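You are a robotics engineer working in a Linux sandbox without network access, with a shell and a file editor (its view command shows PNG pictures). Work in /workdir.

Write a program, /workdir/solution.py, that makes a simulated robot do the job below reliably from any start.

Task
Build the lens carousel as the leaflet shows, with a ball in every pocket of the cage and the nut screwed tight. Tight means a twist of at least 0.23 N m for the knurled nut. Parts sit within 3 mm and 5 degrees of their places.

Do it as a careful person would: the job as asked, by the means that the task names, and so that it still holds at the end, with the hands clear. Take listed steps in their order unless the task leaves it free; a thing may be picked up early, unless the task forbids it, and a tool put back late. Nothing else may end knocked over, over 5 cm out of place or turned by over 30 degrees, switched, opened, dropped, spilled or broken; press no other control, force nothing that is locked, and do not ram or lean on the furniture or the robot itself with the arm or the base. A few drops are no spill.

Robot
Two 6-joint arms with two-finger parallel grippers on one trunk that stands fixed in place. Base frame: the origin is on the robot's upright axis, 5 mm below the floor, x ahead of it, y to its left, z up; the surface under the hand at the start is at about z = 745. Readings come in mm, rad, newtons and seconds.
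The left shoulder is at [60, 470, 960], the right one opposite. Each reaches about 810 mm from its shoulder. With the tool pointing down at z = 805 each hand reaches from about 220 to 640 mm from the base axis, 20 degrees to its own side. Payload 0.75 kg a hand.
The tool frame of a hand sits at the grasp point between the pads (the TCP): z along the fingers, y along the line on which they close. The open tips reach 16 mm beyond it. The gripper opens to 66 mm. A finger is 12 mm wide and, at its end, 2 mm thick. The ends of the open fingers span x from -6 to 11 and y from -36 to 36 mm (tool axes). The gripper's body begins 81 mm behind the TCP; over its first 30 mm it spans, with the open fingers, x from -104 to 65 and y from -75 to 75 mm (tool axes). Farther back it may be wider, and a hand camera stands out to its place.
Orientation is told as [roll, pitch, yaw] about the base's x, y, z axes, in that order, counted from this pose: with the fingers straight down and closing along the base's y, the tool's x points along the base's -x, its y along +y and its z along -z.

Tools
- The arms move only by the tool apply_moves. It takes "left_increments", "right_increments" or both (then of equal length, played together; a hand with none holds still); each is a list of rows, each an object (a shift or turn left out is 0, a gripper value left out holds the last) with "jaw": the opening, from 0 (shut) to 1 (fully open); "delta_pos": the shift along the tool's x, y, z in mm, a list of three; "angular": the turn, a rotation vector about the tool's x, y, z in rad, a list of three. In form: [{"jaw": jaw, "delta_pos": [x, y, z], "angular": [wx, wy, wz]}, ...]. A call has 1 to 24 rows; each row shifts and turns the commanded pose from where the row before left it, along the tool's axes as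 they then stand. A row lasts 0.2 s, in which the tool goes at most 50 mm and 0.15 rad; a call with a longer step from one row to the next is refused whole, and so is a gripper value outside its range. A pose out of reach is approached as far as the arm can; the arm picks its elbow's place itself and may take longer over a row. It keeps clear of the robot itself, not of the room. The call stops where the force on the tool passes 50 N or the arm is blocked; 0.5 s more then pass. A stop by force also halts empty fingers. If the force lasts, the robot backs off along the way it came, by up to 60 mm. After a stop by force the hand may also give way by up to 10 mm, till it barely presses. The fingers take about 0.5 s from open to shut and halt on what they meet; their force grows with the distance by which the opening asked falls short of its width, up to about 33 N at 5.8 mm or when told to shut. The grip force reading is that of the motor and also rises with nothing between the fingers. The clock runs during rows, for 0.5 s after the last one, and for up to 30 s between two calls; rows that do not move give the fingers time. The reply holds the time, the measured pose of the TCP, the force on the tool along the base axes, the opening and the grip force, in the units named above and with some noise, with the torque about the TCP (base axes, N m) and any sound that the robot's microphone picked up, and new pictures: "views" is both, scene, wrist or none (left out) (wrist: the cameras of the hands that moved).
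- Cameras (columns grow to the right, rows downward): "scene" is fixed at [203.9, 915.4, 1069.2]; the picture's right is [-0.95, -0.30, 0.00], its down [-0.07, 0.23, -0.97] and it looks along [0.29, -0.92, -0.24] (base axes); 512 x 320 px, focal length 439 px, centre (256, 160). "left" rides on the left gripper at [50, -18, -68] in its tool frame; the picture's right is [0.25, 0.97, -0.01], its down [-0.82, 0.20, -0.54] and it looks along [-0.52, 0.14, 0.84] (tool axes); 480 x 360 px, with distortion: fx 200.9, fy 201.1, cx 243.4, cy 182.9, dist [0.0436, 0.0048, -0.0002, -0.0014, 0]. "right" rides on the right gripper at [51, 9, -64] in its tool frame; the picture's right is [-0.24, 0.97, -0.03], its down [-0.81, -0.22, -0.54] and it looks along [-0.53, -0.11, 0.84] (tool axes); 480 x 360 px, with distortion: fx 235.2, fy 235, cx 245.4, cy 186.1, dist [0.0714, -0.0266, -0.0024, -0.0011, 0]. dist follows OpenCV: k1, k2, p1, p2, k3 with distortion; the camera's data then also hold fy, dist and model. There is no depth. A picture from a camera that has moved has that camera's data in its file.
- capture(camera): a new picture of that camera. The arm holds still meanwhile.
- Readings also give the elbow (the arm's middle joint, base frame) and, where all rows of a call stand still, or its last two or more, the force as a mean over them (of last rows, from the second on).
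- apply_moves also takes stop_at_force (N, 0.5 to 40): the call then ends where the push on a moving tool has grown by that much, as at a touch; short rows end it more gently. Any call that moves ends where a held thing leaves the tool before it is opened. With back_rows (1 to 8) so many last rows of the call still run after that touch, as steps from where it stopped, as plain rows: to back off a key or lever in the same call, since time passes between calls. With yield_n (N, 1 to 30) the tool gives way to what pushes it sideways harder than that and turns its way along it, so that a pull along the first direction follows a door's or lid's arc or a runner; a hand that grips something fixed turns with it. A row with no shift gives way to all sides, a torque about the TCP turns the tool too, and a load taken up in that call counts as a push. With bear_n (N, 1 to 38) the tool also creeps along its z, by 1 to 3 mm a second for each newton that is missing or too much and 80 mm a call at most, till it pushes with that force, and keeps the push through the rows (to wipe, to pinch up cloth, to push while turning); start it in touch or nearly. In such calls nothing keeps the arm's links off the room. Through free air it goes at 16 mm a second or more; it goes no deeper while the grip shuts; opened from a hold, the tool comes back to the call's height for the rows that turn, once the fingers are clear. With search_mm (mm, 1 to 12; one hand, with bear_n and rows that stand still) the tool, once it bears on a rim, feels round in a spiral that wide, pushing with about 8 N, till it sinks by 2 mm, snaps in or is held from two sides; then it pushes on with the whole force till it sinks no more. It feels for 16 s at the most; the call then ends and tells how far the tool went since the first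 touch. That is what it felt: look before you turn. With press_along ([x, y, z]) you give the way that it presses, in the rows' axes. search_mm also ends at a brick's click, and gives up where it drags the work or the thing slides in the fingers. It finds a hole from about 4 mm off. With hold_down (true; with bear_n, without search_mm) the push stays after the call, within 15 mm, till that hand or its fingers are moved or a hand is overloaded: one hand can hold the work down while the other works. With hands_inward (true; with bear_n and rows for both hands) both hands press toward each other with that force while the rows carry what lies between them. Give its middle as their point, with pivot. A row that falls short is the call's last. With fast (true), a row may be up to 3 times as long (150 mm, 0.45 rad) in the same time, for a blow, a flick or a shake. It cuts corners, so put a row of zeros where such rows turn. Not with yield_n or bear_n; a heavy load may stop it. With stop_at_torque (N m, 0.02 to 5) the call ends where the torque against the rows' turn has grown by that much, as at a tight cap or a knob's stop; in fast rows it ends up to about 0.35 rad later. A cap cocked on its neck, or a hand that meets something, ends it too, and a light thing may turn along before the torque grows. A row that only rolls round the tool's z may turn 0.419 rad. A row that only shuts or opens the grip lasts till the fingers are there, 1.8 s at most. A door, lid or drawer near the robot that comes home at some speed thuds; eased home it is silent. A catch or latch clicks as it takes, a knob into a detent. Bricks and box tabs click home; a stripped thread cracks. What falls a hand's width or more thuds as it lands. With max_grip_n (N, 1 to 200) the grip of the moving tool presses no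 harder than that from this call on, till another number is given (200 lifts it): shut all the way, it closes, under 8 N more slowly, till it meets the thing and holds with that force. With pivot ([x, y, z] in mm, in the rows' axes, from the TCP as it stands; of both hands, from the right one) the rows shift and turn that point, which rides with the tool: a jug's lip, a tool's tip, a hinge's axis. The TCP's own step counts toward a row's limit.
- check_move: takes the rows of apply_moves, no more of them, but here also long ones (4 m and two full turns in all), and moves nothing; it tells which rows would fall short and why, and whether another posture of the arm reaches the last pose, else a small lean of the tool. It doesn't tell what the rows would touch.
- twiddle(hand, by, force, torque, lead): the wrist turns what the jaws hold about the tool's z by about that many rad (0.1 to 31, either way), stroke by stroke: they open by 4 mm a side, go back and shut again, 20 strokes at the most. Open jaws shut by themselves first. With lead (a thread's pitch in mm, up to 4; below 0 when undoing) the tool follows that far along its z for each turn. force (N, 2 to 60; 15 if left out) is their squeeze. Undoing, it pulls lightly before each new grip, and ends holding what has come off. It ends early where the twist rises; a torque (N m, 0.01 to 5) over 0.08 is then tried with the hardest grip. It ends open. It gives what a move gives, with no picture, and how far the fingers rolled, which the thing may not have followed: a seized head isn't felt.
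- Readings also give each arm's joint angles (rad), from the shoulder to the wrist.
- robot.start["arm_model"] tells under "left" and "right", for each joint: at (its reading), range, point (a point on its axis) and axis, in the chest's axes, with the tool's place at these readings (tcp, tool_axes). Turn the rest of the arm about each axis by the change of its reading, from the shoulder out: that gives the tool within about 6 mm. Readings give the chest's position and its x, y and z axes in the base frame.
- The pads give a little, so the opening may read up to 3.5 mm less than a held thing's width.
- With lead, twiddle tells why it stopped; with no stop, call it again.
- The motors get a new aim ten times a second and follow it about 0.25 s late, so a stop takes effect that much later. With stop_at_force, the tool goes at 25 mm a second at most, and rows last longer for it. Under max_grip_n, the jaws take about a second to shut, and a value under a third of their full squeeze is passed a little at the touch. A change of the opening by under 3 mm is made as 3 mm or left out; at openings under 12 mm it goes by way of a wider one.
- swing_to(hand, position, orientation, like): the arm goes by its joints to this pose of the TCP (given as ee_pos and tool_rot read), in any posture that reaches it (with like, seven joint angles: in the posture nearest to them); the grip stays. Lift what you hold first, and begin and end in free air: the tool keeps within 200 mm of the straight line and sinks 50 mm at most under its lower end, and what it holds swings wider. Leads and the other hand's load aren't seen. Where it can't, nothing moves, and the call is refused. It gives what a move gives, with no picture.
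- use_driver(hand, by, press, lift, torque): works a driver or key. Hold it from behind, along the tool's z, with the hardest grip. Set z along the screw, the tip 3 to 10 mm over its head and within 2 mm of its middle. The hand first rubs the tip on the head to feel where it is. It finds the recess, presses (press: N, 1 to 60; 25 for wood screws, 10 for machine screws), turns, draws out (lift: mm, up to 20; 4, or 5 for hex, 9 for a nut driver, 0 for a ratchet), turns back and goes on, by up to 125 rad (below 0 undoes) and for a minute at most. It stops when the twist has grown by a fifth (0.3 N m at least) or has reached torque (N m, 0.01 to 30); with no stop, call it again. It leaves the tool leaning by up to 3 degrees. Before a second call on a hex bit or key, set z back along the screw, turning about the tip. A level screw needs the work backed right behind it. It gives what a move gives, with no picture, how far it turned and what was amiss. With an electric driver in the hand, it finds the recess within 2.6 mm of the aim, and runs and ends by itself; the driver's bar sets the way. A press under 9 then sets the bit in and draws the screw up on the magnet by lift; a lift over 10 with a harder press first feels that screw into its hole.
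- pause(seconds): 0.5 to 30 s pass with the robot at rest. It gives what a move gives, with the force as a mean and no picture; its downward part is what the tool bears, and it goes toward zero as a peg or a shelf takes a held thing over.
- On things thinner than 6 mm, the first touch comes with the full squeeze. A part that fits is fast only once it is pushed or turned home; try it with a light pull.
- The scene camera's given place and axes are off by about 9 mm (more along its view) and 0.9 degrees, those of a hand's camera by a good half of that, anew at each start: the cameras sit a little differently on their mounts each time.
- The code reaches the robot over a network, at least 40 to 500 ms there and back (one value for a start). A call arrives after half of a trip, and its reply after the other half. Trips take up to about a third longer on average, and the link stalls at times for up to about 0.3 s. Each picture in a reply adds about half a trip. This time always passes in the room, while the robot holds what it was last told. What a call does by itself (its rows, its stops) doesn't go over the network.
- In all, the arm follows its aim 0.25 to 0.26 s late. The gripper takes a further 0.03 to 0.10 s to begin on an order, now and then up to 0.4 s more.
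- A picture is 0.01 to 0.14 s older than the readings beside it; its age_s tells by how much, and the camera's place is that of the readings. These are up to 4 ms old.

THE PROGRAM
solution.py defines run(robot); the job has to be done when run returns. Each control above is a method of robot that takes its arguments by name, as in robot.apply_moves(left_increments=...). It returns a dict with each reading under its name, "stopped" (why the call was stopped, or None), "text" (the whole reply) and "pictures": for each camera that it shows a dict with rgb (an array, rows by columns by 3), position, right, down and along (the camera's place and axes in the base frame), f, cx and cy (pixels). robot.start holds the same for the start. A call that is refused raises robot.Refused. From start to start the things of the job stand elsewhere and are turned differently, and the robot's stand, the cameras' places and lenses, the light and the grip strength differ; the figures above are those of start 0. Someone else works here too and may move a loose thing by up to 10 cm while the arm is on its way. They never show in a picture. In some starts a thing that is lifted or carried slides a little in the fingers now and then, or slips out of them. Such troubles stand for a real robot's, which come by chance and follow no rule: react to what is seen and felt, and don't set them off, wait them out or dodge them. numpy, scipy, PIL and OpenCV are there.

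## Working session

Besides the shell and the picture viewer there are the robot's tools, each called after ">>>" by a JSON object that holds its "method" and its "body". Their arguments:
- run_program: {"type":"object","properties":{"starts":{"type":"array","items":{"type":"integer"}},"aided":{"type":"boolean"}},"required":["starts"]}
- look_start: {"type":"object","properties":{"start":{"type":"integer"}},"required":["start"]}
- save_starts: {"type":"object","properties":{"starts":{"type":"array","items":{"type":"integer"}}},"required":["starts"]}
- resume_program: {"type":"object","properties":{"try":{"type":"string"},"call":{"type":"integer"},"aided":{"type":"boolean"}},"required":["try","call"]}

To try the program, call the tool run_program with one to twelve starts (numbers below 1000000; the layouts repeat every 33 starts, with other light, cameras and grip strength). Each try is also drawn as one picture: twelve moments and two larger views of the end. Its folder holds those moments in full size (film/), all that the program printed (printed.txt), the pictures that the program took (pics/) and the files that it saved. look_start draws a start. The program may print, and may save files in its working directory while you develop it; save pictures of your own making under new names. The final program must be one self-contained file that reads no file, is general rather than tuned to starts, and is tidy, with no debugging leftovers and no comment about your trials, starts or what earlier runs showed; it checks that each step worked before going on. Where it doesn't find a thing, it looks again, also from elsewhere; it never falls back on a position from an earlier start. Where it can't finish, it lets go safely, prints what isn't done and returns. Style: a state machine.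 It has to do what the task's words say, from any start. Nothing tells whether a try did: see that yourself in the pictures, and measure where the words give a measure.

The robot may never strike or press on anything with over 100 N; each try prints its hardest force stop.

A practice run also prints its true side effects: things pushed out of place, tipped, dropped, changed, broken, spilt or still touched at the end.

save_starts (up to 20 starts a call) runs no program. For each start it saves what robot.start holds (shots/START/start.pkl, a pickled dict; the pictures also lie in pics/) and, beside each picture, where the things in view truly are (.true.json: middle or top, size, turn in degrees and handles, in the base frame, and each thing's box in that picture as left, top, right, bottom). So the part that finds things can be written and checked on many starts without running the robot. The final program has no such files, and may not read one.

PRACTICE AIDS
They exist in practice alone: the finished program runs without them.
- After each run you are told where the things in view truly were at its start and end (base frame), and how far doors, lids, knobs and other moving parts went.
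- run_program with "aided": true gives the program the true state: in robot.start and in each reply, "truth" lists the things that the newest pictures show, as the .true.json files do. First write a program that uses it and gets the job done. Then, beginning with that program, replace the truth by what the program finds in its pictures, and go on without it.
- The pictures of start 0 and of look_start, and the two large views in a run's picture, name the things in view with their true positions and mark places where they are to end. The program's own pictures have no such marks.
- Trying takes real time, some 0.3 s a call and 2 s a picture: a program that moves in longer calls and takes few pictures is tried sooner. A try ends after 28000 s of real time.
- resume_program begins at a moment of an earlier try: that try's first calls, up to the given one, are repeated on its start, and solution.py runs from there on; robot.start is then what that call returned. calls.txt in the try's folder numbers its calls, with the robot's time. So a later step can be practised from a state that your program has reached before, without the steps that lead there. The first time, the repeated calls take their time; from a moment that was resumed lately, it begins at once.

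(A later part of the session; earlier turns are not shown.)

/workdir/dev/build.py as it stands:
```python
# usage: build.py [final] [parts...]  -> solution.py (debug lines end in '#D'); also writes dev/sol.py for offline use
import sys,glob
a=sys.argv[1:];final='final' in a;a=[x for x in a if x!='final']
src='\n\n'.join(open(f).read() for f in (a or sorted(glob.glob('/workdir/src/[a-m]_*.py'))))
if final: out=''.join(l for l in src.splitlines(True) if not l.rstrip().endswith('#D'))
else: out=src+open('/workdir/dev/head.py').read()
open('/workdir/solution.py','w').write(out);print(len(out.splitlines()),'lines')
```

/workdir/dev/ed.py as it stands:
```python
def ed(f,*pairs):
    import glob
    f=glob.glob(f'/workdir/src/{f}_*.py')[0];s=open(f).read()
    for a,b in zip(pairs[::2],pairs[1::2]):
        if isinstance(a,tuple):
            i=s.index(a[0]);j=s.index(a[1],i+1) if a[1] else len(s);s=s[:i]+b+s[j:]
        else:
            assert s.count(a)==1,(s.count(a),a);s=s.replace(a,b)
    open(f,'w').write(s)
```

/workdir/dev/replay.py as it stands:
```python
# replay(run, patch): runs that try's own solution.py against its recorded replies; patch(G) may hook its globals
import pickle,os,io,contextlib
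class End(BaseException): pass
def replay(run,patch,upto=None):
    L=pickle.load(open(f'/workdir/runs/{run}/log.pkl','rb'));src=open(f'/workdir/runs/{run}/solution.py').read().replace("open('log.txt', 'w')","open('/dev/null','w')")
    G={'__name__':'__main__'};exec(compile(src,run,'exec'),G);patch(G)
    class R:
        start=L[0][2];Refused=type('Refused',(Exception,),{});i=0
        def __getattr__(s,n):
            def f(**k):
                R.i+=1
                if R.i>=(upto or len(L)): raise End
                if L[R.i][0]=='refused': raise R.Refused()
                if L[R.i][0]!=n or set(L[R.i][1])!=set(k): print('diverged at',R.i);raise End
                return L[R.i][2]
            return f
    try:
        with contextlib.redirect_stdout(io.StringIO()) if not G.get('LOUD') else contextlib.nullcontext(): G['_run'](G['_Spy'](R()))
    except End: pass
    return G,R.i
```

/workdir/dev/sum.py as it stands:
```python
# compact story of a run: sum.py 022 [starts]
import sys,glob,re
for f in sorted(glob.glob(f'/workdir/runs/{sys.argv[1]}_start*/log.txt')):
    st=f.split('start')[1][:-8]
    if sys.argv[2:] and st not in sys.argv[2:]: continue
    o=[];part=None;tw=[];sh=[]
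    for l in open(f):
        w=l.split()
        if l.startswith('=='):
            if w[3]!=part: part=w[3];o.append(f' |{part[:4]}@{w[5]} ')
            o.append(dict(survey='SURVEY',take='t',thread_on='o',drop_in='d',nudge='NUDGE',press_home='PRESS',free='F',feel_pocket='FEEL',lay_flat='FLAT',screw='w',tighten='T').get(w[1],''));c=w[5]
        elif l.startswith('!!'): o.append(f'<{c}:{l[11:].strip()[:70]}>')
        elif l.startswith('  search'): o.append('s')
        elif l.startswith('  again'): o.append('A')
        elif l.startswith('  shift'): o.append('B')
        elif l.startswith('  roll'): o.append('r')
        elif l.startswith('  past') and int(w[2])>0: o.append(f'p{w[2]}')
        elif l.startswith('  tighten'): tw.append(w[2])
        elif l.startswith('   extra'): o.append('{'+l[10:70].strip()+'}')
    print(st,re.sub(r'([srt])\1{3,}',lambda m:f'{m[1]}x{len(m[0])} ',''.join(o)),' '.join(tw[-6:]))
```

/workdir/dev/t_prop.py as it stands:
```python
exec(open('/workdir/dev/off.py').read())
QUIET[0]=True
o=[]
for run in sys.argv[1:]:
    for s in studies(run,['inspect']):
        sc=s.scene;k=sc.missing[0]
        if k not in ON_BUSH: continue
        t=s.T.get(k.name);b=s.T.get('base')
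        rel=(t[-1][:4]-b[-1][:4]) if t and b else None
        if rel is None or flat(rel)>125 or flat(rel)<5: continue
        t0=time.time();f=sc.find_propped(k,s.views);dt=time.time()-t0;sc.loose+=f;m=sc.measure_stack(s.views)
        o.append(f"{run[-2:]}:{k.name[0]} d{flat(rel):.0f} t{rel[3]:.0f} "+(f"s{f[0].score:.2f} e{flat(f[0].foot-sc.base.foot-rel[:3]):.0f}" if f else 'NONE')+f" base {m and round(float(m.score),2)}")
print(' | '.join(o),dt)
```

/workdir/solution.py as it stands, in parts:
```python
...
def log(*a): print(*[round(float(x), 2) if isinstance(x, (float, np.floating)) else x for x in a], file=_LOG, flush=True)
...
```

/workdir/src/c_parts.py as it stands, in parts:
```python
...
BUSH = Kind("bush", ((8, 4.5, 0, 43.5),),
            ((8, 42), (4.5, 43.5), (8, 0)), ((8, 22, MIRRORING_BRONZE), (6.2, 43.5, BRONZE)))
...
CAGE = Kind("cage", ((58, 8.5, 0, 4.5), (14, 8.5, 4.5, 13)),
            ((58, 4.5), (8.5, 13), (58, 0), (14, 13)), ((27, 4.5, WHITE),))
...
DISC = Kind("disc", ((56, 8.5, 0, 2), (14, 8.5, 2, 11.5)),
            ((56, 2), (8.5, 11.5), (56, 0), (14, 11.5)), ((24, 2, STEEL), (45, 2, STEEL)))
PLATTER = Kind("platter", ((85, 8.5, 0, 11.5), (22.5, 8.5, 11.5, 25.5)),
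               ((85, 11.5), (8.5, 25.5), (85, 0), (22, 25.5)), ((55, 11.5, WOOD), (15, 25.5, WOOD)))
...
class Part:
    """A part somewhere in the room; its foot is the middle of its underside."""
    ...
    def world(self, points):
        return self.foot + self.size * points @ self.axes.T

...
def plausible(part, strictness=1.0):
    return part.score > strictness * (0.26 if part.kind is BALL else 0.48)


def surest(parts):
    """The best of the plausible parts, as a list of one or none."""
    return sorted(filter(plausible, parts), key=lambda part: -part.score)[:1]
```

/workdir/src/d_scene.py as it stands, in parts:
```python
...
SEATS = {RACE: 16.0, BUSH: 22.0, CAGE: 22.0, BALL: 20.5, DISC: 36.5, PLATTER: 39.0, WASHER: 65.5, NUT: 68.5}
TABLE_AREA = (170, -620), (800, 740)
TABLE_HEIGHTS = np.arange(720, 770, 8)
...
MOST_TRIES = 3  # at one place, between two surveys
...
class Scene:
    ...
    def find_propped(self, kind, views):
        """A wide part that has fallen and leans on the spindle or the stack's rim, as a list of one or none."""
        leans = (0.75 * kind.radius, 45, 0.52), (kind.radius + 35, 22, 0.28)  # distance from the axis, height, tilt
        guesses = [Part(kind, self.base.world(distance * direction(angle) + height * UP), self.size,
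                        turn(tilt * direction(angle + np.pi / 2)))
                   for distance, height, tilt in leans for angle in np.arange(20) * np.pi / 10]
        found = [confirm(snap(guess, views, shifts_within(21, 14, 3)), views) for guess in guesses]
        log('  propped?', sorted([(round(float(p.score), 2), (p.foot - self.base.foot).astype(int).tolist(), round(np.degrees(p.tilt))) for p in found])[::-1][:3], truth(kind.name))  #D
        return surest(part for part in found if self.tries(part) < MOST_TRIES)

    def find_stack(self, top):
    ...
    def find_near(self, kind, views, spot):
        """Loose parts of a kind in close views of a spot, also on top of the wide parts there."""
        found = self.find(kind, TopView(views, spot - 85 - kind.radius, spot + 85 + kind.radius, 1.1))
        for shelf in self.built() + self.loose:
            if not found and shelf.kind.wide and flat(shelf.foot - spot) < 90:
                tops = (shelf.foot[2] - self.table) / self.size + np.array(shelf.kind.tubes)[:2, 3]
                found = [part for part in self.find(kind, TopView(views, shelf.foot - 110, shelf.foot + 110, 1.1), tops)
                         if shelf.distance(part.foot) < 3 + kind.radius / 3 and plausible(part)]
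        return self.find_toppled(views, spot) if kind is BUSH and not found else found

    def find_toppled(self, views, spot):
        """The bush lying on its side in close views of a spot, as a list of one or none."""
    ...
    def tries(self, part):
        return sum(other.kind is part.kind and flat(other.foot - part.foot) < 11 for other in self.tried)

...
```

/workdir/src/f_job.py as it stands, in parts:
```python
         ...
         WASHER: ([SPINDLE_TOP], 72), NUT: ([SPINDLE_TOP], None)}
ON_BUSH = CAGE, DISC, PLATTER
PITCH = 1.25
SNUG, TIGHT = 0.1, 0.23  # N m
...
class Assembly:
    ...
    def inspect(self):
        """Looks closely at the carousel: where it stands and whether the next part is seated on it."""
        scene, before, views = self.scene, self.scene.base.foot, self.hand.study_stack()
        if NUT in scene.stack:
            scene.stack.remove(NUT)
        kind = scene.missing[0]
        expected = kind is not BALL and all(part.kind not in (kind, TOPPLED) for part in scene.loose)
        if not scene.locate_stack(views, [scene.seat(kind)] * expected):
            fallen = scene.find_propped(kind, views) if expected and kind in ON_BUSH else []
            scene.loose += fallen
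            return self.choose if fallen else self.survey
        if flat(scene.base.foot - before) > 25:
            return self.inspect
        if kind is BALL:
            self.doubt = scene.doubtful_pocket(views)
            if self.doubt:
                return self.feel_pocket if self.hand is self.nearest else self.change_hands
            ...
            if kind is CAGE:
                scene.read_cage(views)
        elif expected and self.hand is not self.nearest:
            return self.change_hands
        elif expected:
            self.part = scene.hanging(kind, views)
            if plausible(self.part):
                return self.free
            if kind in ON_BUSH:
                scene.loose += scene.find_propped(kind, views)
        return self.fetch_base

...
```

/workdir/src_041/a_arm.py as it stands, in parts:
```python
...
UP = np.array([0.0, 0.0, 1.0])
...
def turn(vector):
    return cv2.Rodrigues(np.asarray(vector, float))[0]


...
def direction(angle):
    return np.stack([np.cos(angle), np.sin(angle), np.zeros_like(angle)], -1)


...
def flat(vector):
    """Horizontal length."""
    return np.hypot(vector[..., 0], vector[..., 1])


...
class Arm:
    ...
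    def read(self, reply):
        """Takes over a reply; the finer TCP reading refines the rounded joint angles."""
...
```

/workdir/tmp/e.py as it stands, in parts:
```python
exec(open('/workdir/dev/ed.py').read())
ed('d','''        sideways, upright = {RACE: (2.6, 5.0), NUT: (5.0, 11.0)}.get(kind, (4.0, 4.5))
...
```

>>> {"method": "run_program", "body": {"starts": [35,37,40,44,47,51,55,60], "aided": true}}

```text
start 35: the program ran to its end; ended at 1259 s after 914 calls; force stops 0; side effects: none; picture: runs/044_start35/film.png
truly, at the start (base frame, mm): spindle base middle [482.0, 102.0, 776.0], turned -79.0 degrees; grooved race middle [471.0, -108.0, 752.0], turned -93.0 degrees; bronze bush middle [363.0, -235.0, 764.0], turned -111.0 degrees; ball cage middle [471.0, -255.0, 748.0], turned 144.0 degrees; steel ball middle [342.0, 468.0, 749.0], turned -117.0 degrees; steel ball middle [478.0, 256.0, 749.0], turned -35.0 degrees; steel ball middle [601.0, 266.0, 740.0], turned -152.0 degrees; steel ball middle [579.0, 372.0, 749.0], turned -147.0 degrees; steel ball middle [306.0, 271.0, 749.0], turned -160.0 degrees; steel ball middle [334.0, 224.0, 749.0], turned -90.0 degrees; steel ball middle [573.0, 278.0, 749.0], turned -98.0 degrees; steel ball middle [419.0, 252.0, 749.0], turned 154.0 degrees; steel ball middle [385.0, 252.0, 749.0], turned 51.0 degrees; thrust disc middle [324.0, -107.0, 747.0], turned -175.0 degrees; acacia platter middle [473.0, 382.0, 754.0], turned -89.0 degrees; brass washer middle [357.0, -294.0, 750.0], turned 62.0 degrees
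truly, at the end (base frame, mm): spindle base middle [361.0, 78.0, 776.0], turned -59.0 degrees; grooved race middle [361.0, 78.0, 753.0], turned -108.0 degrees; ball cage middle [361.0, 77.0, 763.0], turned 129.0 degrees; acacia platter middle [360.0, 77.0, 787.0], turned -130.0 degrees; knurled nut middle [361.0, 78.0, 814.0], turned 111.0 degrees; platter board middle [444.0, 359.0, 740.0], turned -89.0 degrees; bearing board middle [397.0, -183.0, 743.0], turned -89.0 degrees
Setback with the cage in thread_on: DROP 54
Setback with the cage in thread_on: DROP 10
Setback with the disc in thread_on: DROP 4
Setback with the platter in thread_on: DROP 20
Setback with the platter in thread_on: DROP 59
Setback with the nut in thread_on: DROP 28
The carousel is built and the nut is tightened to 0.44 N m.

start 37: the program ran to its end; ended at 1139 s after 711 calls; force stops 0; side effects: none; picture: runs/044_start37/film.png
truly, at the start (base frame, mm): spindle base middle [428.0, -30.0, 782.0], turned -87.0 degrees; grooved race middle [438.0, -224.0, 760.0], turned 79.0 degrees; bronze bush middle [307.0, -267.0, 771.0], turned 121.0 degrees; ball cage middle [422.0, -400.0, 756.0], turned 171.0 degrees; steel ball middle [398.0, 155.0, 758.0], turned 91.0 degrees; steel ball middle [562.0, 79.0, 758.0], turned -178.0 degrees; steel ball middle [360.0, 240.0, 758.0], turned 33.0 degrees; steel ball middle [591.0, 200.0, 758.0], turned 92.0 degrees; steel ball middle [342.0, 135.0, 758.0], turned -36.0 degrees; steel ball middle [428.0, 121.0, 763.0], turned -21.0 degrees; steel ball middle [374.0, 314.0, 762.0], turned -175.0 degrees; steel ball middle [431.0, 222.0, 758.0], turned -41.0 degrees; steel ball middle [364.0, 205.0, 758.0], turned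 61.0 degrees; thrust disc middle [317.0, -166.0, 755.0], turned 32.0 degrees; acacia platter middle [549.0, 339.0, 762.0], turned 133.0 degrees; brass washer middle [269.0, -334.0, 758.0], turned -103.0 degrees
truly, at the end (base frame, mm): spindle base middle [365.0, 15.0, 782.0], turned -85.0 degrees; grooved race middle [365.0, 16.0, 760.0], turned 132.0 degrees; bronze bush middle [364.0, 15.0, 785.0], turned 145.0 degrees; ball cage middle [364.0, 16.0, 770.0], turned 170.0 degrees; steel ball middle [349.0, -25.0, 769.0], turned -16.0 degrees; thrust disc middle [363.0, 16.0, 783.0], turned 48.0 degrees; acacia platter middle [410.0, 45.0, 801.0], turned 103.0 degrees; brass washer middle [266.0, -347.0, 758.0], turned -102.0 degrees; knurled nut middle [353.0, -289.0, 758.0], turned 38.0 degrees; bearing board middle [343.0, -267.0, 752.0], turned -113.0 degrees; platter board middle [470.0, 235.0, 749.0], turned -102.0 degrees
Setback with the cage in thread_on: DROP 32
Setback with the cage in thread_on: DROP 50
Setback with the disc in thread_on: DROP 51
Setback with the disc in thread_on: DROP 32
Setback with the platter in thread_on: DROP 23
Not done: the platter is not in place; the washer is not in place; the nut is not in place; the nut is not tight

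start 40: the program ran to its end; ended at 1184 s after 872 calls; force stops 0; side effects: none; picture: runs/044_start40/film.png
truly, at the start (base frame, mm): spindle base middle [419.0, 118.0, 787.0], turned -99.0 degrees; grooved race middle [471.0, -68.0, 765.0], turned -88.0 degrees; bronze bush middle [328.0, -205.0, 776.0], turned 110.0 degrees; ball cage middle [579.0, -258.0, 760.0], turned -2.0 degrees; steel ball middle [383.0, 496.0, 762.0], turned 109.0 degrees; steel ball middle [553.0, 335.0, 762.0], turned -115.0 degrees; steel ball middle [323.0, 441.0, 762.0], turned 2.0 degrees; steel ball middle [339.0, 363.0, 762.0], turned 141.0 degrees; steel ball middle [304.0, 305.0, 762.0], turned 54.0 degrees; steel ball middle [371.0, 285.0, 762.0], turned -19.0 degrees; steel ball middle [487.0, 280.0, 762.0], turned -142.0 degrees; steel ball middle [437.0, 251.0, 762.0], turned -7.0 degrees; steel ball middle [547.0, 282.0, 762.0], turned 104.0 degrees; thrust disc middle [340.0, -113.0, 759.0], turned 123.0 degrees; acacia platter middle [451.0, 407.0, 767.0], turned -64.0 degrees; brass washer middle [425.0, -277.0, 762.0], turned -67.0 degrees
truly, at the end (base frame, mm): spindle base middle [347.0, 86.0, 787.0], turned -94.0 degrees; grooved race middle [347.0, 87.0, 765.0], turned -105.0 degrees; ball cage middle [347.0, 87.0, 775.0], turned 3.0 degrees; acacia platter middle [347.0, 87.0, 798.0], turned -127.0 degrees; brass washer middle [347.0, 87.0, 815.0], turned -51.0 degrees; knurled nut middle [347.0, 86.0, 825.0], turned -46.0 degrees; platter board middle [423.0, 386.0, 753.0], turned -96.0 degrees; bearing board middle [430.0, -162.0, 756.0], turned -72.0 degrees
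Setback with the cage in thread_on: DROP 49
Setback with the cage in thread_on: DROP 47
Setback with the disc in thread_on: DROP 20
Setback with the disc in thread_on: DROP 28
Setback with the platter in thread_on: DROP 27
Setback with the platter in thread_on: DROP 30
Setback with the nut in thread_on: DROP 38
The carousel is built and the nut is tightened to 0.37 N m.

start 44: the program ran to its end; ended at 1403 s after 907 calls; force stops 0; side effects: none; picture: runs/044_start44/film.png
truly, at the start (base frame, mm): spindle base middle [480.0, 181.0, 777.0], turned -103.0 degrees; grooved race middle [571.0, -16.0, 757.0], turned -108.0 degrees; bronze bush middle [381.0, -169.0, 767.0], turned 59.0 degrees; ball cage middle [541.0, -142.0, 752.0], turned -174.0 degrees; steel ball middle [315.0, 554.0, 758.0], turned -85.0 degrees; steel ball middle [319.0, 511.0, 758.0], turned -85.0 degrees; steel ball middle [587.0, 337.0, 745.0], turned -100.0 degrees; steel ball middle [396.0, 586.0, 754.0], turned 125.0 degrees; steel ball middle [460.0, 368.0, 754.0], turned -72.0 degrees; steel ball middle [345.0, 334.0, 754.0], turned 14.0 degrees; steel ball middle [428.0, 360.0, 759.0], turned 47.0 degrees; steel ball middle [524.0, 361.0, 759.0], turned 80.0 degrees; steel ball middle [578.0, 408.0, 745.0], turned -54.0 degrees; thrust disc middle [445.0, 15.0, 752.0], turned 74.0 degrees; acacia platter middle [450.0, 485.0, 758.0], turned -29.0 degrees; brass washer middle [435.0, -152.0, 754.0], turned -92.0 degrees
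truly, at the end (base frame, mm): spindle base middle [353.0, 179.0, 777.0], turned -70.0 degrees; grooved race middle [353.0, 179.0, 757.0], turned -67.0 degrees; ball cage middle [353.0, 179.0, 766.0], turned -139.0 degrees; acacia platter middle [354.0, 179.0, 787.0], turned -86.0 degrees; brass washer middle [353.0, 179.0, 802.0], turned -97.0 degrees; knurled nut middle [353.0, 179.0, 811.0], turned -86.0 degrees; platter board middle [428.0, 463.0, 746.0], turned -85.0 degrees
Setback with the cage in thread_on: DROP 37
Setback with the cage in thread_on: DROP 45
Setback with the disc in thread_on: DROP 37
Setback with the disc in thread_on: DROP 13
Setback with the platter in thread_on: DROP 13
Setback with the platter in thread_on: DROP 56
Setback with the nut in thread_on: DROP 65
The carousel is built and the nut is tightened to 0.35 N m.

start 47: the program ran to its end; ended at 1405 s after 872 calls; force stops 0; side effects: table disc on the floor; picture: runs/044_start47/film.png
truly, at the start (base frame, mm): spindle base middle [476.0, -14.0, 784.0], turned -100.0 degrees; grooved race middle [517.0, -196.0, 761.0], turned -75.0 degrees; bronze bush middle [375.0, -341.0, 773.0], turned -40.0 degrees; ball cage middle [533.0, -344.0, 757.0], turned 11.0 degrees; steel ball middle [398.0, 355.0, 758.0], turned 148.0 degrees; steel ball middle [544.0, 122.0, 758.0], turned 80.0 degrees; steel ball middle [390.0, 297.0, 758.0], turned 179.0 degrees; steel ball middle [619.0, 242.0, 758.0], turned 95.0 degrees; steel ball middle [421.0, 160.0, 758.0], turned 11.0 degrees; steel ball middle [573.0, 187.0, 758.0], turned 100.0 degrees; steel ball middle [413.0, 403.0, 758.0], turned -23.0 degrees; steel ball middle [476.0, 153.0, 758.0], turned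 11.0 degrees; steel ball middle [351.0, 149.0, 758.0], turned -177.0 degrees; thrust disc middle [374.0, -209.0, 756.0], turned -38.0 degrees; acacia platter middle [508.0, 283.0, 763.0], turned 163.0 degrees; brass washer middle [422.0, -392.0, 759.0], turned 109.0 degrees
truly, at the end (base frame, mm): spindle base middle [397.0, -31.0, 784.0], turned -101.0 degrees; grooved race middle [397.0, -32.0, 761.0], turned -80.0 degrees; bronze bush middle [397.0, -31.0, 788.0], turned -19.0 degrees; ball cage middle [398.0, -31.0, 771.0], turned 34.0 degrees; steel ball middle [369.0, -70.0, 771.0], turned 118.0 degrees; steel ball middle [410.0, 15.0, 771.0], turned 13.0 degrees; steel ball middle [401.0, -79.0, 771.0], turned 91.0 degrees; steel ball middle [354.0, -10.0, 771.0], turned 16.0 degrees; steel ball middle [432.0, -65.0, 771.0], turned -68.0 degrees; steel ball middle [351.0, -44.0, 771.0], turned 55.0 degrees; steel ball middle [378.0, 12.0, 771.0], turned -88.0 degrees; steel ball middle [446.0, -36.0, 771.0], turned -110.0 degrees; steel ball middle [437.0, -4.0, 771.0], turned 131.0 degrees; acacia platter middle [508.0, 283.0, 763.0], turned 163.0 degrees; brass washer middle [421.0, -395.0, 759.0], turned 109.0 degrees; knurled nut middle [358.0, -416.0, 758.0], turned 49.0 degrees
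Setback with the race in thread_on: stopped in row 7 (right hand): the held thing left the tool; the commanded pose is now the measured one
Setback with the cage in thread_on: DROP 23
Setback with the cage in thread_on: DROP 24
Setback with the disc in thread_on: DROP 31
Setback with the disc in thread_on: DROP 24
Not done: the disc is not in place; the platter is not in place; the washer is not in place; the nut is not in place; the nut is not tight

start 51: the program ran to its end; ended at 786 s after 412 calls; force stops 0; side effects: none; picture: runs/044_start51/film.png
truly, at the start (base frame, mm): spindle base middle [490.0, 14.0, 789.0], turned -72.0 degrees; grooved race middle [548.0, -190.0, 767.0], turned 119.0 degrees; bronze bush middle [656.0, -328.0, 769.0], turned -97.0 degrees; ball cage middle [574.0, -324.0, 763.0], turned -25.0 degrees; steel ball middle [236.0, 379.0, 764.0], turned 159.0 degrees; steel ball middle [297.0, 341.0, 764.0], turned -16.0 degrees; steel ball middle [290.0, 382.0, 764.0], turned 33.0 degrees; steel ball middle [280.0, 229.0, 769.0], turned -78.0 degrees; steel ball middle [410.0, 207.0, 764.0], turned 121.0 degrees; steel ball middle [356.0, 144.0, 764.0], turned 151.0 degrees; steel ball middle [590.0, 329.0, 756.0], turned 145.0 degrees; steel ball middle [334.0, 179.0, 764.0], turned -103.0 degrees; steel ball middle [499.0, 122.0, 756.0], turned -97.0 degrees; thrust disc middle [414.0, -220.0, 762.0], turned -93.0 degrees; acacia platter middle [399.0, 307.0, 769.0], turned -160.0 degrees; brass washer middle [479.0, -381.0, 765.0], turned 101.0 degrees
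truly, at the end (base frame, mm): spindle base middle [398.0, 31.0, 789.0], turned -71.0 degrees; grooved race middle [397.0, 31.0, 767.0], turned 179.0 degrees; bronze bush middle [397.0, 30.0, 792.0], turned -58.0 degrees; ball cage middle [424.0, -2.0, 796.0], turned 10.0 degrees; steel ball middle [280.0, 229.0, 769.0], turned -78.0 degrees; steel ball middle [410.0, 207.0, 764.0], turned 121.0 degrees; steel ball middle [356.0, 144.0, 764.0], turned 151.0 degrees; steel ball middle [334.0, 179.0, 764.0], turned -103.0 degrees; steel ball middle [499.0, 122.0, 756.0], turned -97.0 degrees; thrust disc middle [412.0, -220.0, 762.0], turned -94.0 degrees; acacia platter middle [399.0, 307.0, 769.0], turned -160.0 degrees; brass washer middle [476.0, -381.0, 765.0], turned 100.0 degrees; knurled nut middle [387.0, -357.0, 764.0], turned 92.0 degrees; platter board middle [380.0, 281.0, 756.0], turned -78.0 degrees; bearing board middle [492.0, -272.0, 759.0], turned -77.0 degrees
Setback with the cage in thread_on: DROP 36
Setback with the cage in thread_on: DROP 51
Not done: the cage is not in place; the ball is not in place; the disc is not in place; the platter is not in place; the washer is not in place; the nut is not in place; the nut is not tight

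start 55: the program ran to its end; ended at 1365 s after 905 calls; force stops 0; side effects: none; picture: runs/044_start55/film.png
truly, at the start (base frame, mm): spindle base middle [466.0, 51.0, 777.0], turned -77.0 degrees; grooved race middle [577.0, -143.0, 754.0], turned 92.0 degrees; bronze bush middle [513.0, -244.0, 765.0], turned 44.0 degrees; ball cage middle [701.0, -343.0, 749.0], turned 154.0 degrees; steel ball middle [435.0, 224.0, 750.0], turned 45.0 degrees; steel ball middle [334.0, 168.0, 750.0], turned 101.0 degrees; steel ball middle [292.0, 371.0, 750.0], turned 97.0 degrees; steel ball middle [313.0, 315.0, 750.0], turned 142.0 degrees; steel ball middle [316.0, 203.0, 750.0], turned 154.0 degrees; steel ball middle [353.0, 182.0, 755.0], turned -79.0 degrees; steel ball middle [395.0, 213.0, 750.0], turned -109.0 degrees; steel ball middle [316.0, 262.0, 750.0], turned 99.0 degrees; steel ball middle [521.0, 220.0, 757.0], turned -22.0 degrees; thrust disc middle [441.0, -187.0, 748.0], turned 5.0 degrees; acacia platter middle [421.0, 343.0, 755.0], turned -55.0 degrees; brass washer middle [522.0, -358.0, 751.0], turned 116.0 degrees
truly, at the end (base frame, mm): spindle base middle [417.0, 33.0, 777.0], turned -71.0 degrees; grooved race middle [417.0, 33.0, 754.0], turned 120.0 degrees; ball cage middle [416.0, 32.0, 764.0], turned -176.0 degrees; acacia platter middle [416.0, 33.0, 788.0], turned -90.0 degrees; brass washer middle [417.0, 33.0, 805.0], turned 164.0 degrees; knurled nut middle [417.0, 33.0, 815.0], turned -134.0 degrees; platter board middle [400.0, 316.0, 741.0], turned -79.0 degrees; bearing board middle [532.0, -244.0, 745.0], turned -73.0 degrees
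Setback with the cage in thread_on: DROP 15
Setback with the cage in thread_on: DROP 12
Setback with the disc in thread_on: DROP 47
Setback with the disc in thread_on: DROP 47
Setback with the platter in thread_on: DROP 31
Setback with the platter in thread_on: DROP 44
Setback with the nut in thread_on: DROP 55
The carousel is built and the nut is tightened to 0.35 N m.

start 60: the program ran to its end; ended at 1213 s after 735 calls; force stops 0; side effects: none; picture: runs/044_start60/film.png
truly, at the start (base frame, mm): spindle base middle [443.0, 14.0, 781.0], turned -113.0 degrees; grooved race middle [493.0, -155.0, 759.0], turned 92.0 degrees; bronze bush middle [403.0, -267.0, 770.0], turned 25.0 degrees; ball cage middle [572.0, -301.0, 754.0], turned 136.0 degrees; steel ball middle [345.0, 397.0, 756.0], turned 84.0 degrees; steel ball middle [357.0, 343.0, 761.0], turned -93.0 degrees; steel ball middle [372.0, 277.0, 756.0], turned 109.0 degrees; steel ball middle [543.0, 195.0, 756.0], turned 59.0 degrees; steel ball middle [368.0, 205.0, 756.0], turned -2.0 degrees; steel ball middle [499.0, 236.0, 756.0], turned -160.0 degrees; steel ball middle [443.0, 163.0, 761.0], turned -94.0 degrees; steel ball middle [587.0, 249.0, 756.0], turned 155.0 degrees; steel ball middle [590.0, 165.0, 756.0], turned 179.0 degrees; thrust disc middle [359.0, -160.0, 754.0], turned 51.0 degrees; acacia platter middle [502.0, 392.0, 761.0], turned 108.0 degrees; brass washer middle [394.0, -332.0, 757.0], turned 111.0 degrees
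truly, at the end (base frame, mm): spindle base middle [400.0, 42.0, 781.0], turned -114.0 degrees; grooved race middle [400.0, 43.0, 759.0], turned 78.0 degrees; bronze bush middle [399.0, 43.0, 784.0], turned 105.0 degrees; ball cage middle [399.0, 43.0, 769.0], turned 170.0 degrees; thrust disc middle [400.0, 42.0, 782.0], turned 98.0 degrees; acacia platter middle [450.0, 65.0, 799.0], turned 80.0 degrees; brass washer middle [396.0, -344.0, 757.0], turned 114.0 degrees; knurled nut middle [306.0, -271.0, 756.0], turned 84.0 degrees; platter board middle [464.0, 276.0, 748.0], turned -94.0 degrees; bearing board middle [428.0, -237.0, 751.0], turned -86.0 degrees
Setback with the cage in thread_on: DROP 9
Setback with the cage in thread_on: DROP 55
Setback with the disc in thread_on: DROP 27
Setback with the disc in thread_on: DROP 32
Setback with the platter in thread_on: DROP 20
Not done: the platter is not in place; the washer is not in place; the nut is not in place; the nut is not tight
```

```bash
cd /workdir; python dev/sum.py 044 | sed 's/|None.*|cage/|cage/;s/|ball[^|]*//;s/{[^}]*}}//g'; for s in 37 51 60; do echo == $s; tac runs/044_start$s/log.txt | sed '/DROP/q' | tac | grep -v "   mv" | grep -E "propped|costs|close|plan" | head -7 | cut -c1-200; done
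```

```text
35  |cage@130 to<146:DROP 54>to<181:DROP 10>sx19 SURVEYtop6 |disc@620 to<637:DROP 4> |plat@647 to<666:DROP 20>to<696:DROP 59>to |wash@741 to |nut@774 to<785:DROP 28>sto |[]@834 wrx6 wT 0.3 0.43
37  |cage@122 to<140:DROP 32>to<171:DROP 50>to |disc@529 to<547:DROP 51>sto<584:DROP 32>to |plat@638 to<658:DROP 23>SURVEYSURVEY 
40  |cage@150 to<170:DROP 49>to<201:DROP 47>to |disc@485 to<503:DROP 20>to<535:DROP 28>to |plat@584 to<601:DROP 27>to<628:DROP 30>to |wash@673 to |nut@704 to<716:DROP 38>sto |[]@762 wrx7 wT 0.14 0.21 0.3 0.31 0.4 0.39
44  |cage@147 to<166:DROP 37>to<193:DROP 45>top3 |disc@472 to<494:DROP 37>to<520:DROP 13>to |plat@565 to<581:DROP 13>to<607:DROP 56>to |wash@653 to |nut@692 to<706:DROP 65>sto |[]@747 wrx7 wT 0.38 0.38 0.39 0.47 0.43 0.43
47  |cage@126 to<143:DROP 23>to<172:DROP 24>to |disc@524 to<542:DROP 31>to<569:DROP 24>sx18 SURVEYsx34 SURVEY 
51  |cage@135 to<154:DROP 36>to<186:DROP 51>SURVEYsx36 SURVEY 
55  |cage@154 to<176:DROP 15>to<211:DROP 12>to |disc@500 to<520:DROP 47>to<553:DROP 47>to |plat@604 to<622:DROP 31>to<650:DROP 44>to |wash@696 to |nut@729 to<742:DROP 55>sto |[]@794 wrx7 wT 0.28 0.35 0.4 0.44
60  |cage@124 to<141:DROP 9>to<173:DROP 55>to |disc@537 to<556:DROP 27>sx4 to<605:DROP 32>sto |plat@666 to<682:DROP 20>SURVEYSURVEY 
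== 37
  propped? [(0.22, [41, 21, 43], 30), (0.17, [28, 16, 38], 30), (0.15, [48, -34, 43], 32)] [(406, 41, 803, 39, 98)]
  propped? [(0.2, [43, 25, 52], 32), (0.18, [55, -34, 37], 32), (0.16, [54, 15, 32], 30)] [(411, 42, 801, 38, 98)]
== 51
  propped? [(0.47, [23, -30, 41], 32), (0.47, [23, -30, 41], 32), (0.19, [21, -29, 29], 30)] [(424, -2, 796, 32, 10)]
  propped? [(0.36, [28, -31, 36], 31), (0.35, [27, -36, 34], 31), (0.18, [28, -30, 28], 29)] [(424, -2, 796, 32, 10)]
== 60
  propped? [(0.24, [48, 17, 41], 29), (0.18, [36, -39, 58], 31), (0.17, [50, -6, 44], 30)] [(446, 63, 801, 38, 82)]
  propped? [(0.23, [48, 24, 50], 32), (0.18, [64, -11, 35], 32), (0.17, [22, -145, 40], 20)] [(450, 65, 799, 37, 80)]
```

```bash
cd /workdir && export OMP_NUM_THREADS=1; python dev/dump2.py 044_start35 044_start37 044_start40 044_start44 > tmp/d1.txt 2>&1 & python dev/dump2.py 044_start47 044_start51 044_start55 044_start60 2>&1 | tail -1; wait
```

```text
044_start60 38
```

```bash
cd /workdir && python - <<'E'
exec(open('/workdir/dev/ed.py').read())
ed('d','''        leans = (0.75 * kind.radius, 45, 0.52), (kind.radius + 35, 22, 0.28)  # distance from the axis, height, tilt
        guesses = [Part(kind, self.base.world(distance * direction(angle) + height * UP), self.size,
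                        turn(tilt * direction(angle + np.pi / 2)))
                   for distance, height, tilt in leans for angle in np.arange(20) * np.pi / 10]
''','''        rests = (0.6 * kind.radius, 45, 0.66), (0.75 * kind.radius, 45, 0.52), (kind.radius + 35, 22, 0.28)
        guesses = [Part(kind, self.base.world(distance * direction(angle) + height * UP), self.size,
                        turn(tilt * direction(angle + np.pi / 2)))
                   for distance, height, tilt in rests for angle in np.arange(20) * np.pi / 10 if kind in ON_BUSH]
''','''        return surest(part for part in found if self.tries(part) < MOST_TRIES)
''','''        return surest([part for part in found if self.tries(part) < MOST_TRIES], 0.85)
''','''        return self.find_toppled(views, spot) if kind is BUSH and not found else found
''','''        if not found and flat(spot - self.base.foot) < 150:
            found = self.find_propped(kind, views)
        return self.find_toppled(views, spot) if kind is BUSH and not found else found
''','''TABLE_AREA = ''','''ON_BUSH = CAGE, DISC, PLATTER
TABLE_AREA = ''')
ed('c','''def surest(parts):''','''def surest(parts, strictness=1.0):''','''    return sorted(filter(plausible, parts), key=lambda part: -part.score)[:1]''','''    return sorted((part for part in parts if plausible(part, strictness)), key=lambda part: -part.score)[:1]''')
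ed('f','''ON_BUSH = CAGE, DISC, PLATTER
''','','''if expected and kind in ON_BUSH else []''','''if expected else []''','''            if kind in ON_BUSH:
                scene.loose += scene.find_propped(kind, views)
''','''            scene.loose += scene.find_propped(kind, views)
''')
E
sed -i "s/studies(run,\['inspect'\])/studies(run,['inspect','take'])/;s/{k.name\[0\]} d/{k.name[0]}{s.state[0]} d/;s/+f\" base {m and round(float(m.score),2)}\"//" dev/t_prop.py; export OMP_NUM_THREADS=1; python dev/t_prop.py 044_start35 044_start37 044_start40 044_start44 > tmp/d1.txt 2>&1 & python dev/t_prop.py 044_start47 044_start51 044_start55 044_start60 > tmp/d2.txt 2>&1; wait; cat tmp/d1.txt tmp/d2.txt
```

```text
35:ci d94 t13 s0.82 e5 | 35:ci d94 t13 s0.83 e1 | 35:ct d94 t13 s0.62 e3 | 35:ci d21 t54 NONE | 35:ci d46 t29 s0.73 e4 | 35:ct d46 t29 s0.50 e7 | 35:pi d66 t35 s0.75 e6 | 35:pt d66 t35 s0.58 e7 | 35:pi d67 t34 s0.71 e5 | 35:pt d67 t34 s0.57 e6 | 37:ci d95 t14 s0.86 e5 | 37:ci d95 t14 s0.85 e2 | 37:ct d95 t14 s0.63 e3 | 37:ci d93 t14 s0.86 e4 | 37:ci d93 t14 s0.84 e2 | 37:ct d93 t14 s0.65 e2 | 37:di d87 t21 s0.73 e3 | 37:di d87 t21 s0.66 e1 | 37:dt d87 t21 s0.57 e4 | 37:pi d49 t39 s0.69 e7 | 37:pi d53 t38 s0.50 e7 | 40:ci d83 t12 s0.81 e3 | 40:ci d83 t12 s0.81 e2 | 40:ct d83 t12 s0.62 e8 | 40:ci d45 t29 s0.68 e7 | 40:ct d45 t29 s0.55 e6 | 40:di d76 t26 s0.75 e5 | 40:di d76 t26 s0.70 e3 | 40:dt d76 t26 s0.53 e7 | 40:di d88 t23 s0.72 e7 | 40:dt d88 t23 s0.52 e6 | 40:pi d98 t19 s0.65 e9 | 40:pt d98 t19 s0.56 e7 | 40:pi d83 t30 s0.78 e9 | 40:pt d83 t30 s0.60 e11 | 44:ci d41 t28 s0.67 e4 | 44:ct d41 t28 s0.53 e11 | 44:ci d51 t37 s0.64 e11 | 44:ct d51 t37 s0.51 e8 | 44:di d77 t18 s0.66 e7 | 44:dt d77 t18 s0.52 e5 | 44:di d50 t33 s0.61 e6 | 44:dt d50 t33 s0.47 e6 | 44:pi d72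 t31 s0.80 e1 | 44:pt d72 t31 s0.54 e1 | 44:pi d95 t18 s0.57 e3 | 44:pt d95 t18 s0.53 e3 3.982931613922119
47:ci d47 t30 s0.66 e6 | 47:ct d47 t30 s0.50 e7 | 47:ci d76 t12 s0.74 e6 | 47:ct d76 t12 s0.58 e6 | 47:di d57 t33 s0.61 e6 | 47:dt d57 t33 s0.47 e126 | 51:ci d43 t30 s0.55 e1 | 51:ct d43 t30 NONE | 51:ci d42 t32 s0.47 e6 | 51:ci d42 t32 s0.52 e4 | 55:ci d111 t12 s0.84 e3 | 55:ci d111 t12 s0.83 e3 | 55:ct d111 t12 s0.65 e3 | 55:ci d122 t11 s0.87 e3 | 55:ci d122 t11 s0.86 e3 | 55:ct d122 t11 s0.61 e2 | 55:di d98 t21 s0.68 e4 | 55:di d98 t21 s0.56 e1 | 55:dt d98 t21 s0.55 e3 | 55:di d113 t15 s0.73 e3 | 55:di d113 t15 s0.74 e1 | 55:dt d113 t15 s0.49 e143 | 55:pi d72 t33 s0.69 e13 | 55:pt d72 t33 s0.61 e12 | 55:pi d64 t35 s0.72 e13 | 55:pt d64 t35 s0.59 e15 | 60:ci d73 t13 s0.86 e8 | 60:ci d73 t13 s0.72 e1 | 60:ct d73 t13 s0.58 e3 | 60:ci d103 t13 s0.76 e3 | 60:ct d103 t13 s0.66 e8 | 60:di d94 t20 s0.74 e8 | 60:di d94 t20 s0.47 e2 | 60:dt d99 t19 s0.57 e9 | 60:pi d51 t38 s0.64 e4 | 60:pi d51 t38 s0.55 e1 3.9434428215026855
```

```bash
cd /workdir && python dev/build.py final && python dev/lint.py; grep -c "DROP\|#D\|truth\|log(" solution.py; grep -n "log(" solution.py | grep -v "np.log" | head; cp solution.py tmp/final_045.py
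```

```text
2074 lines
undefined set()
4
```

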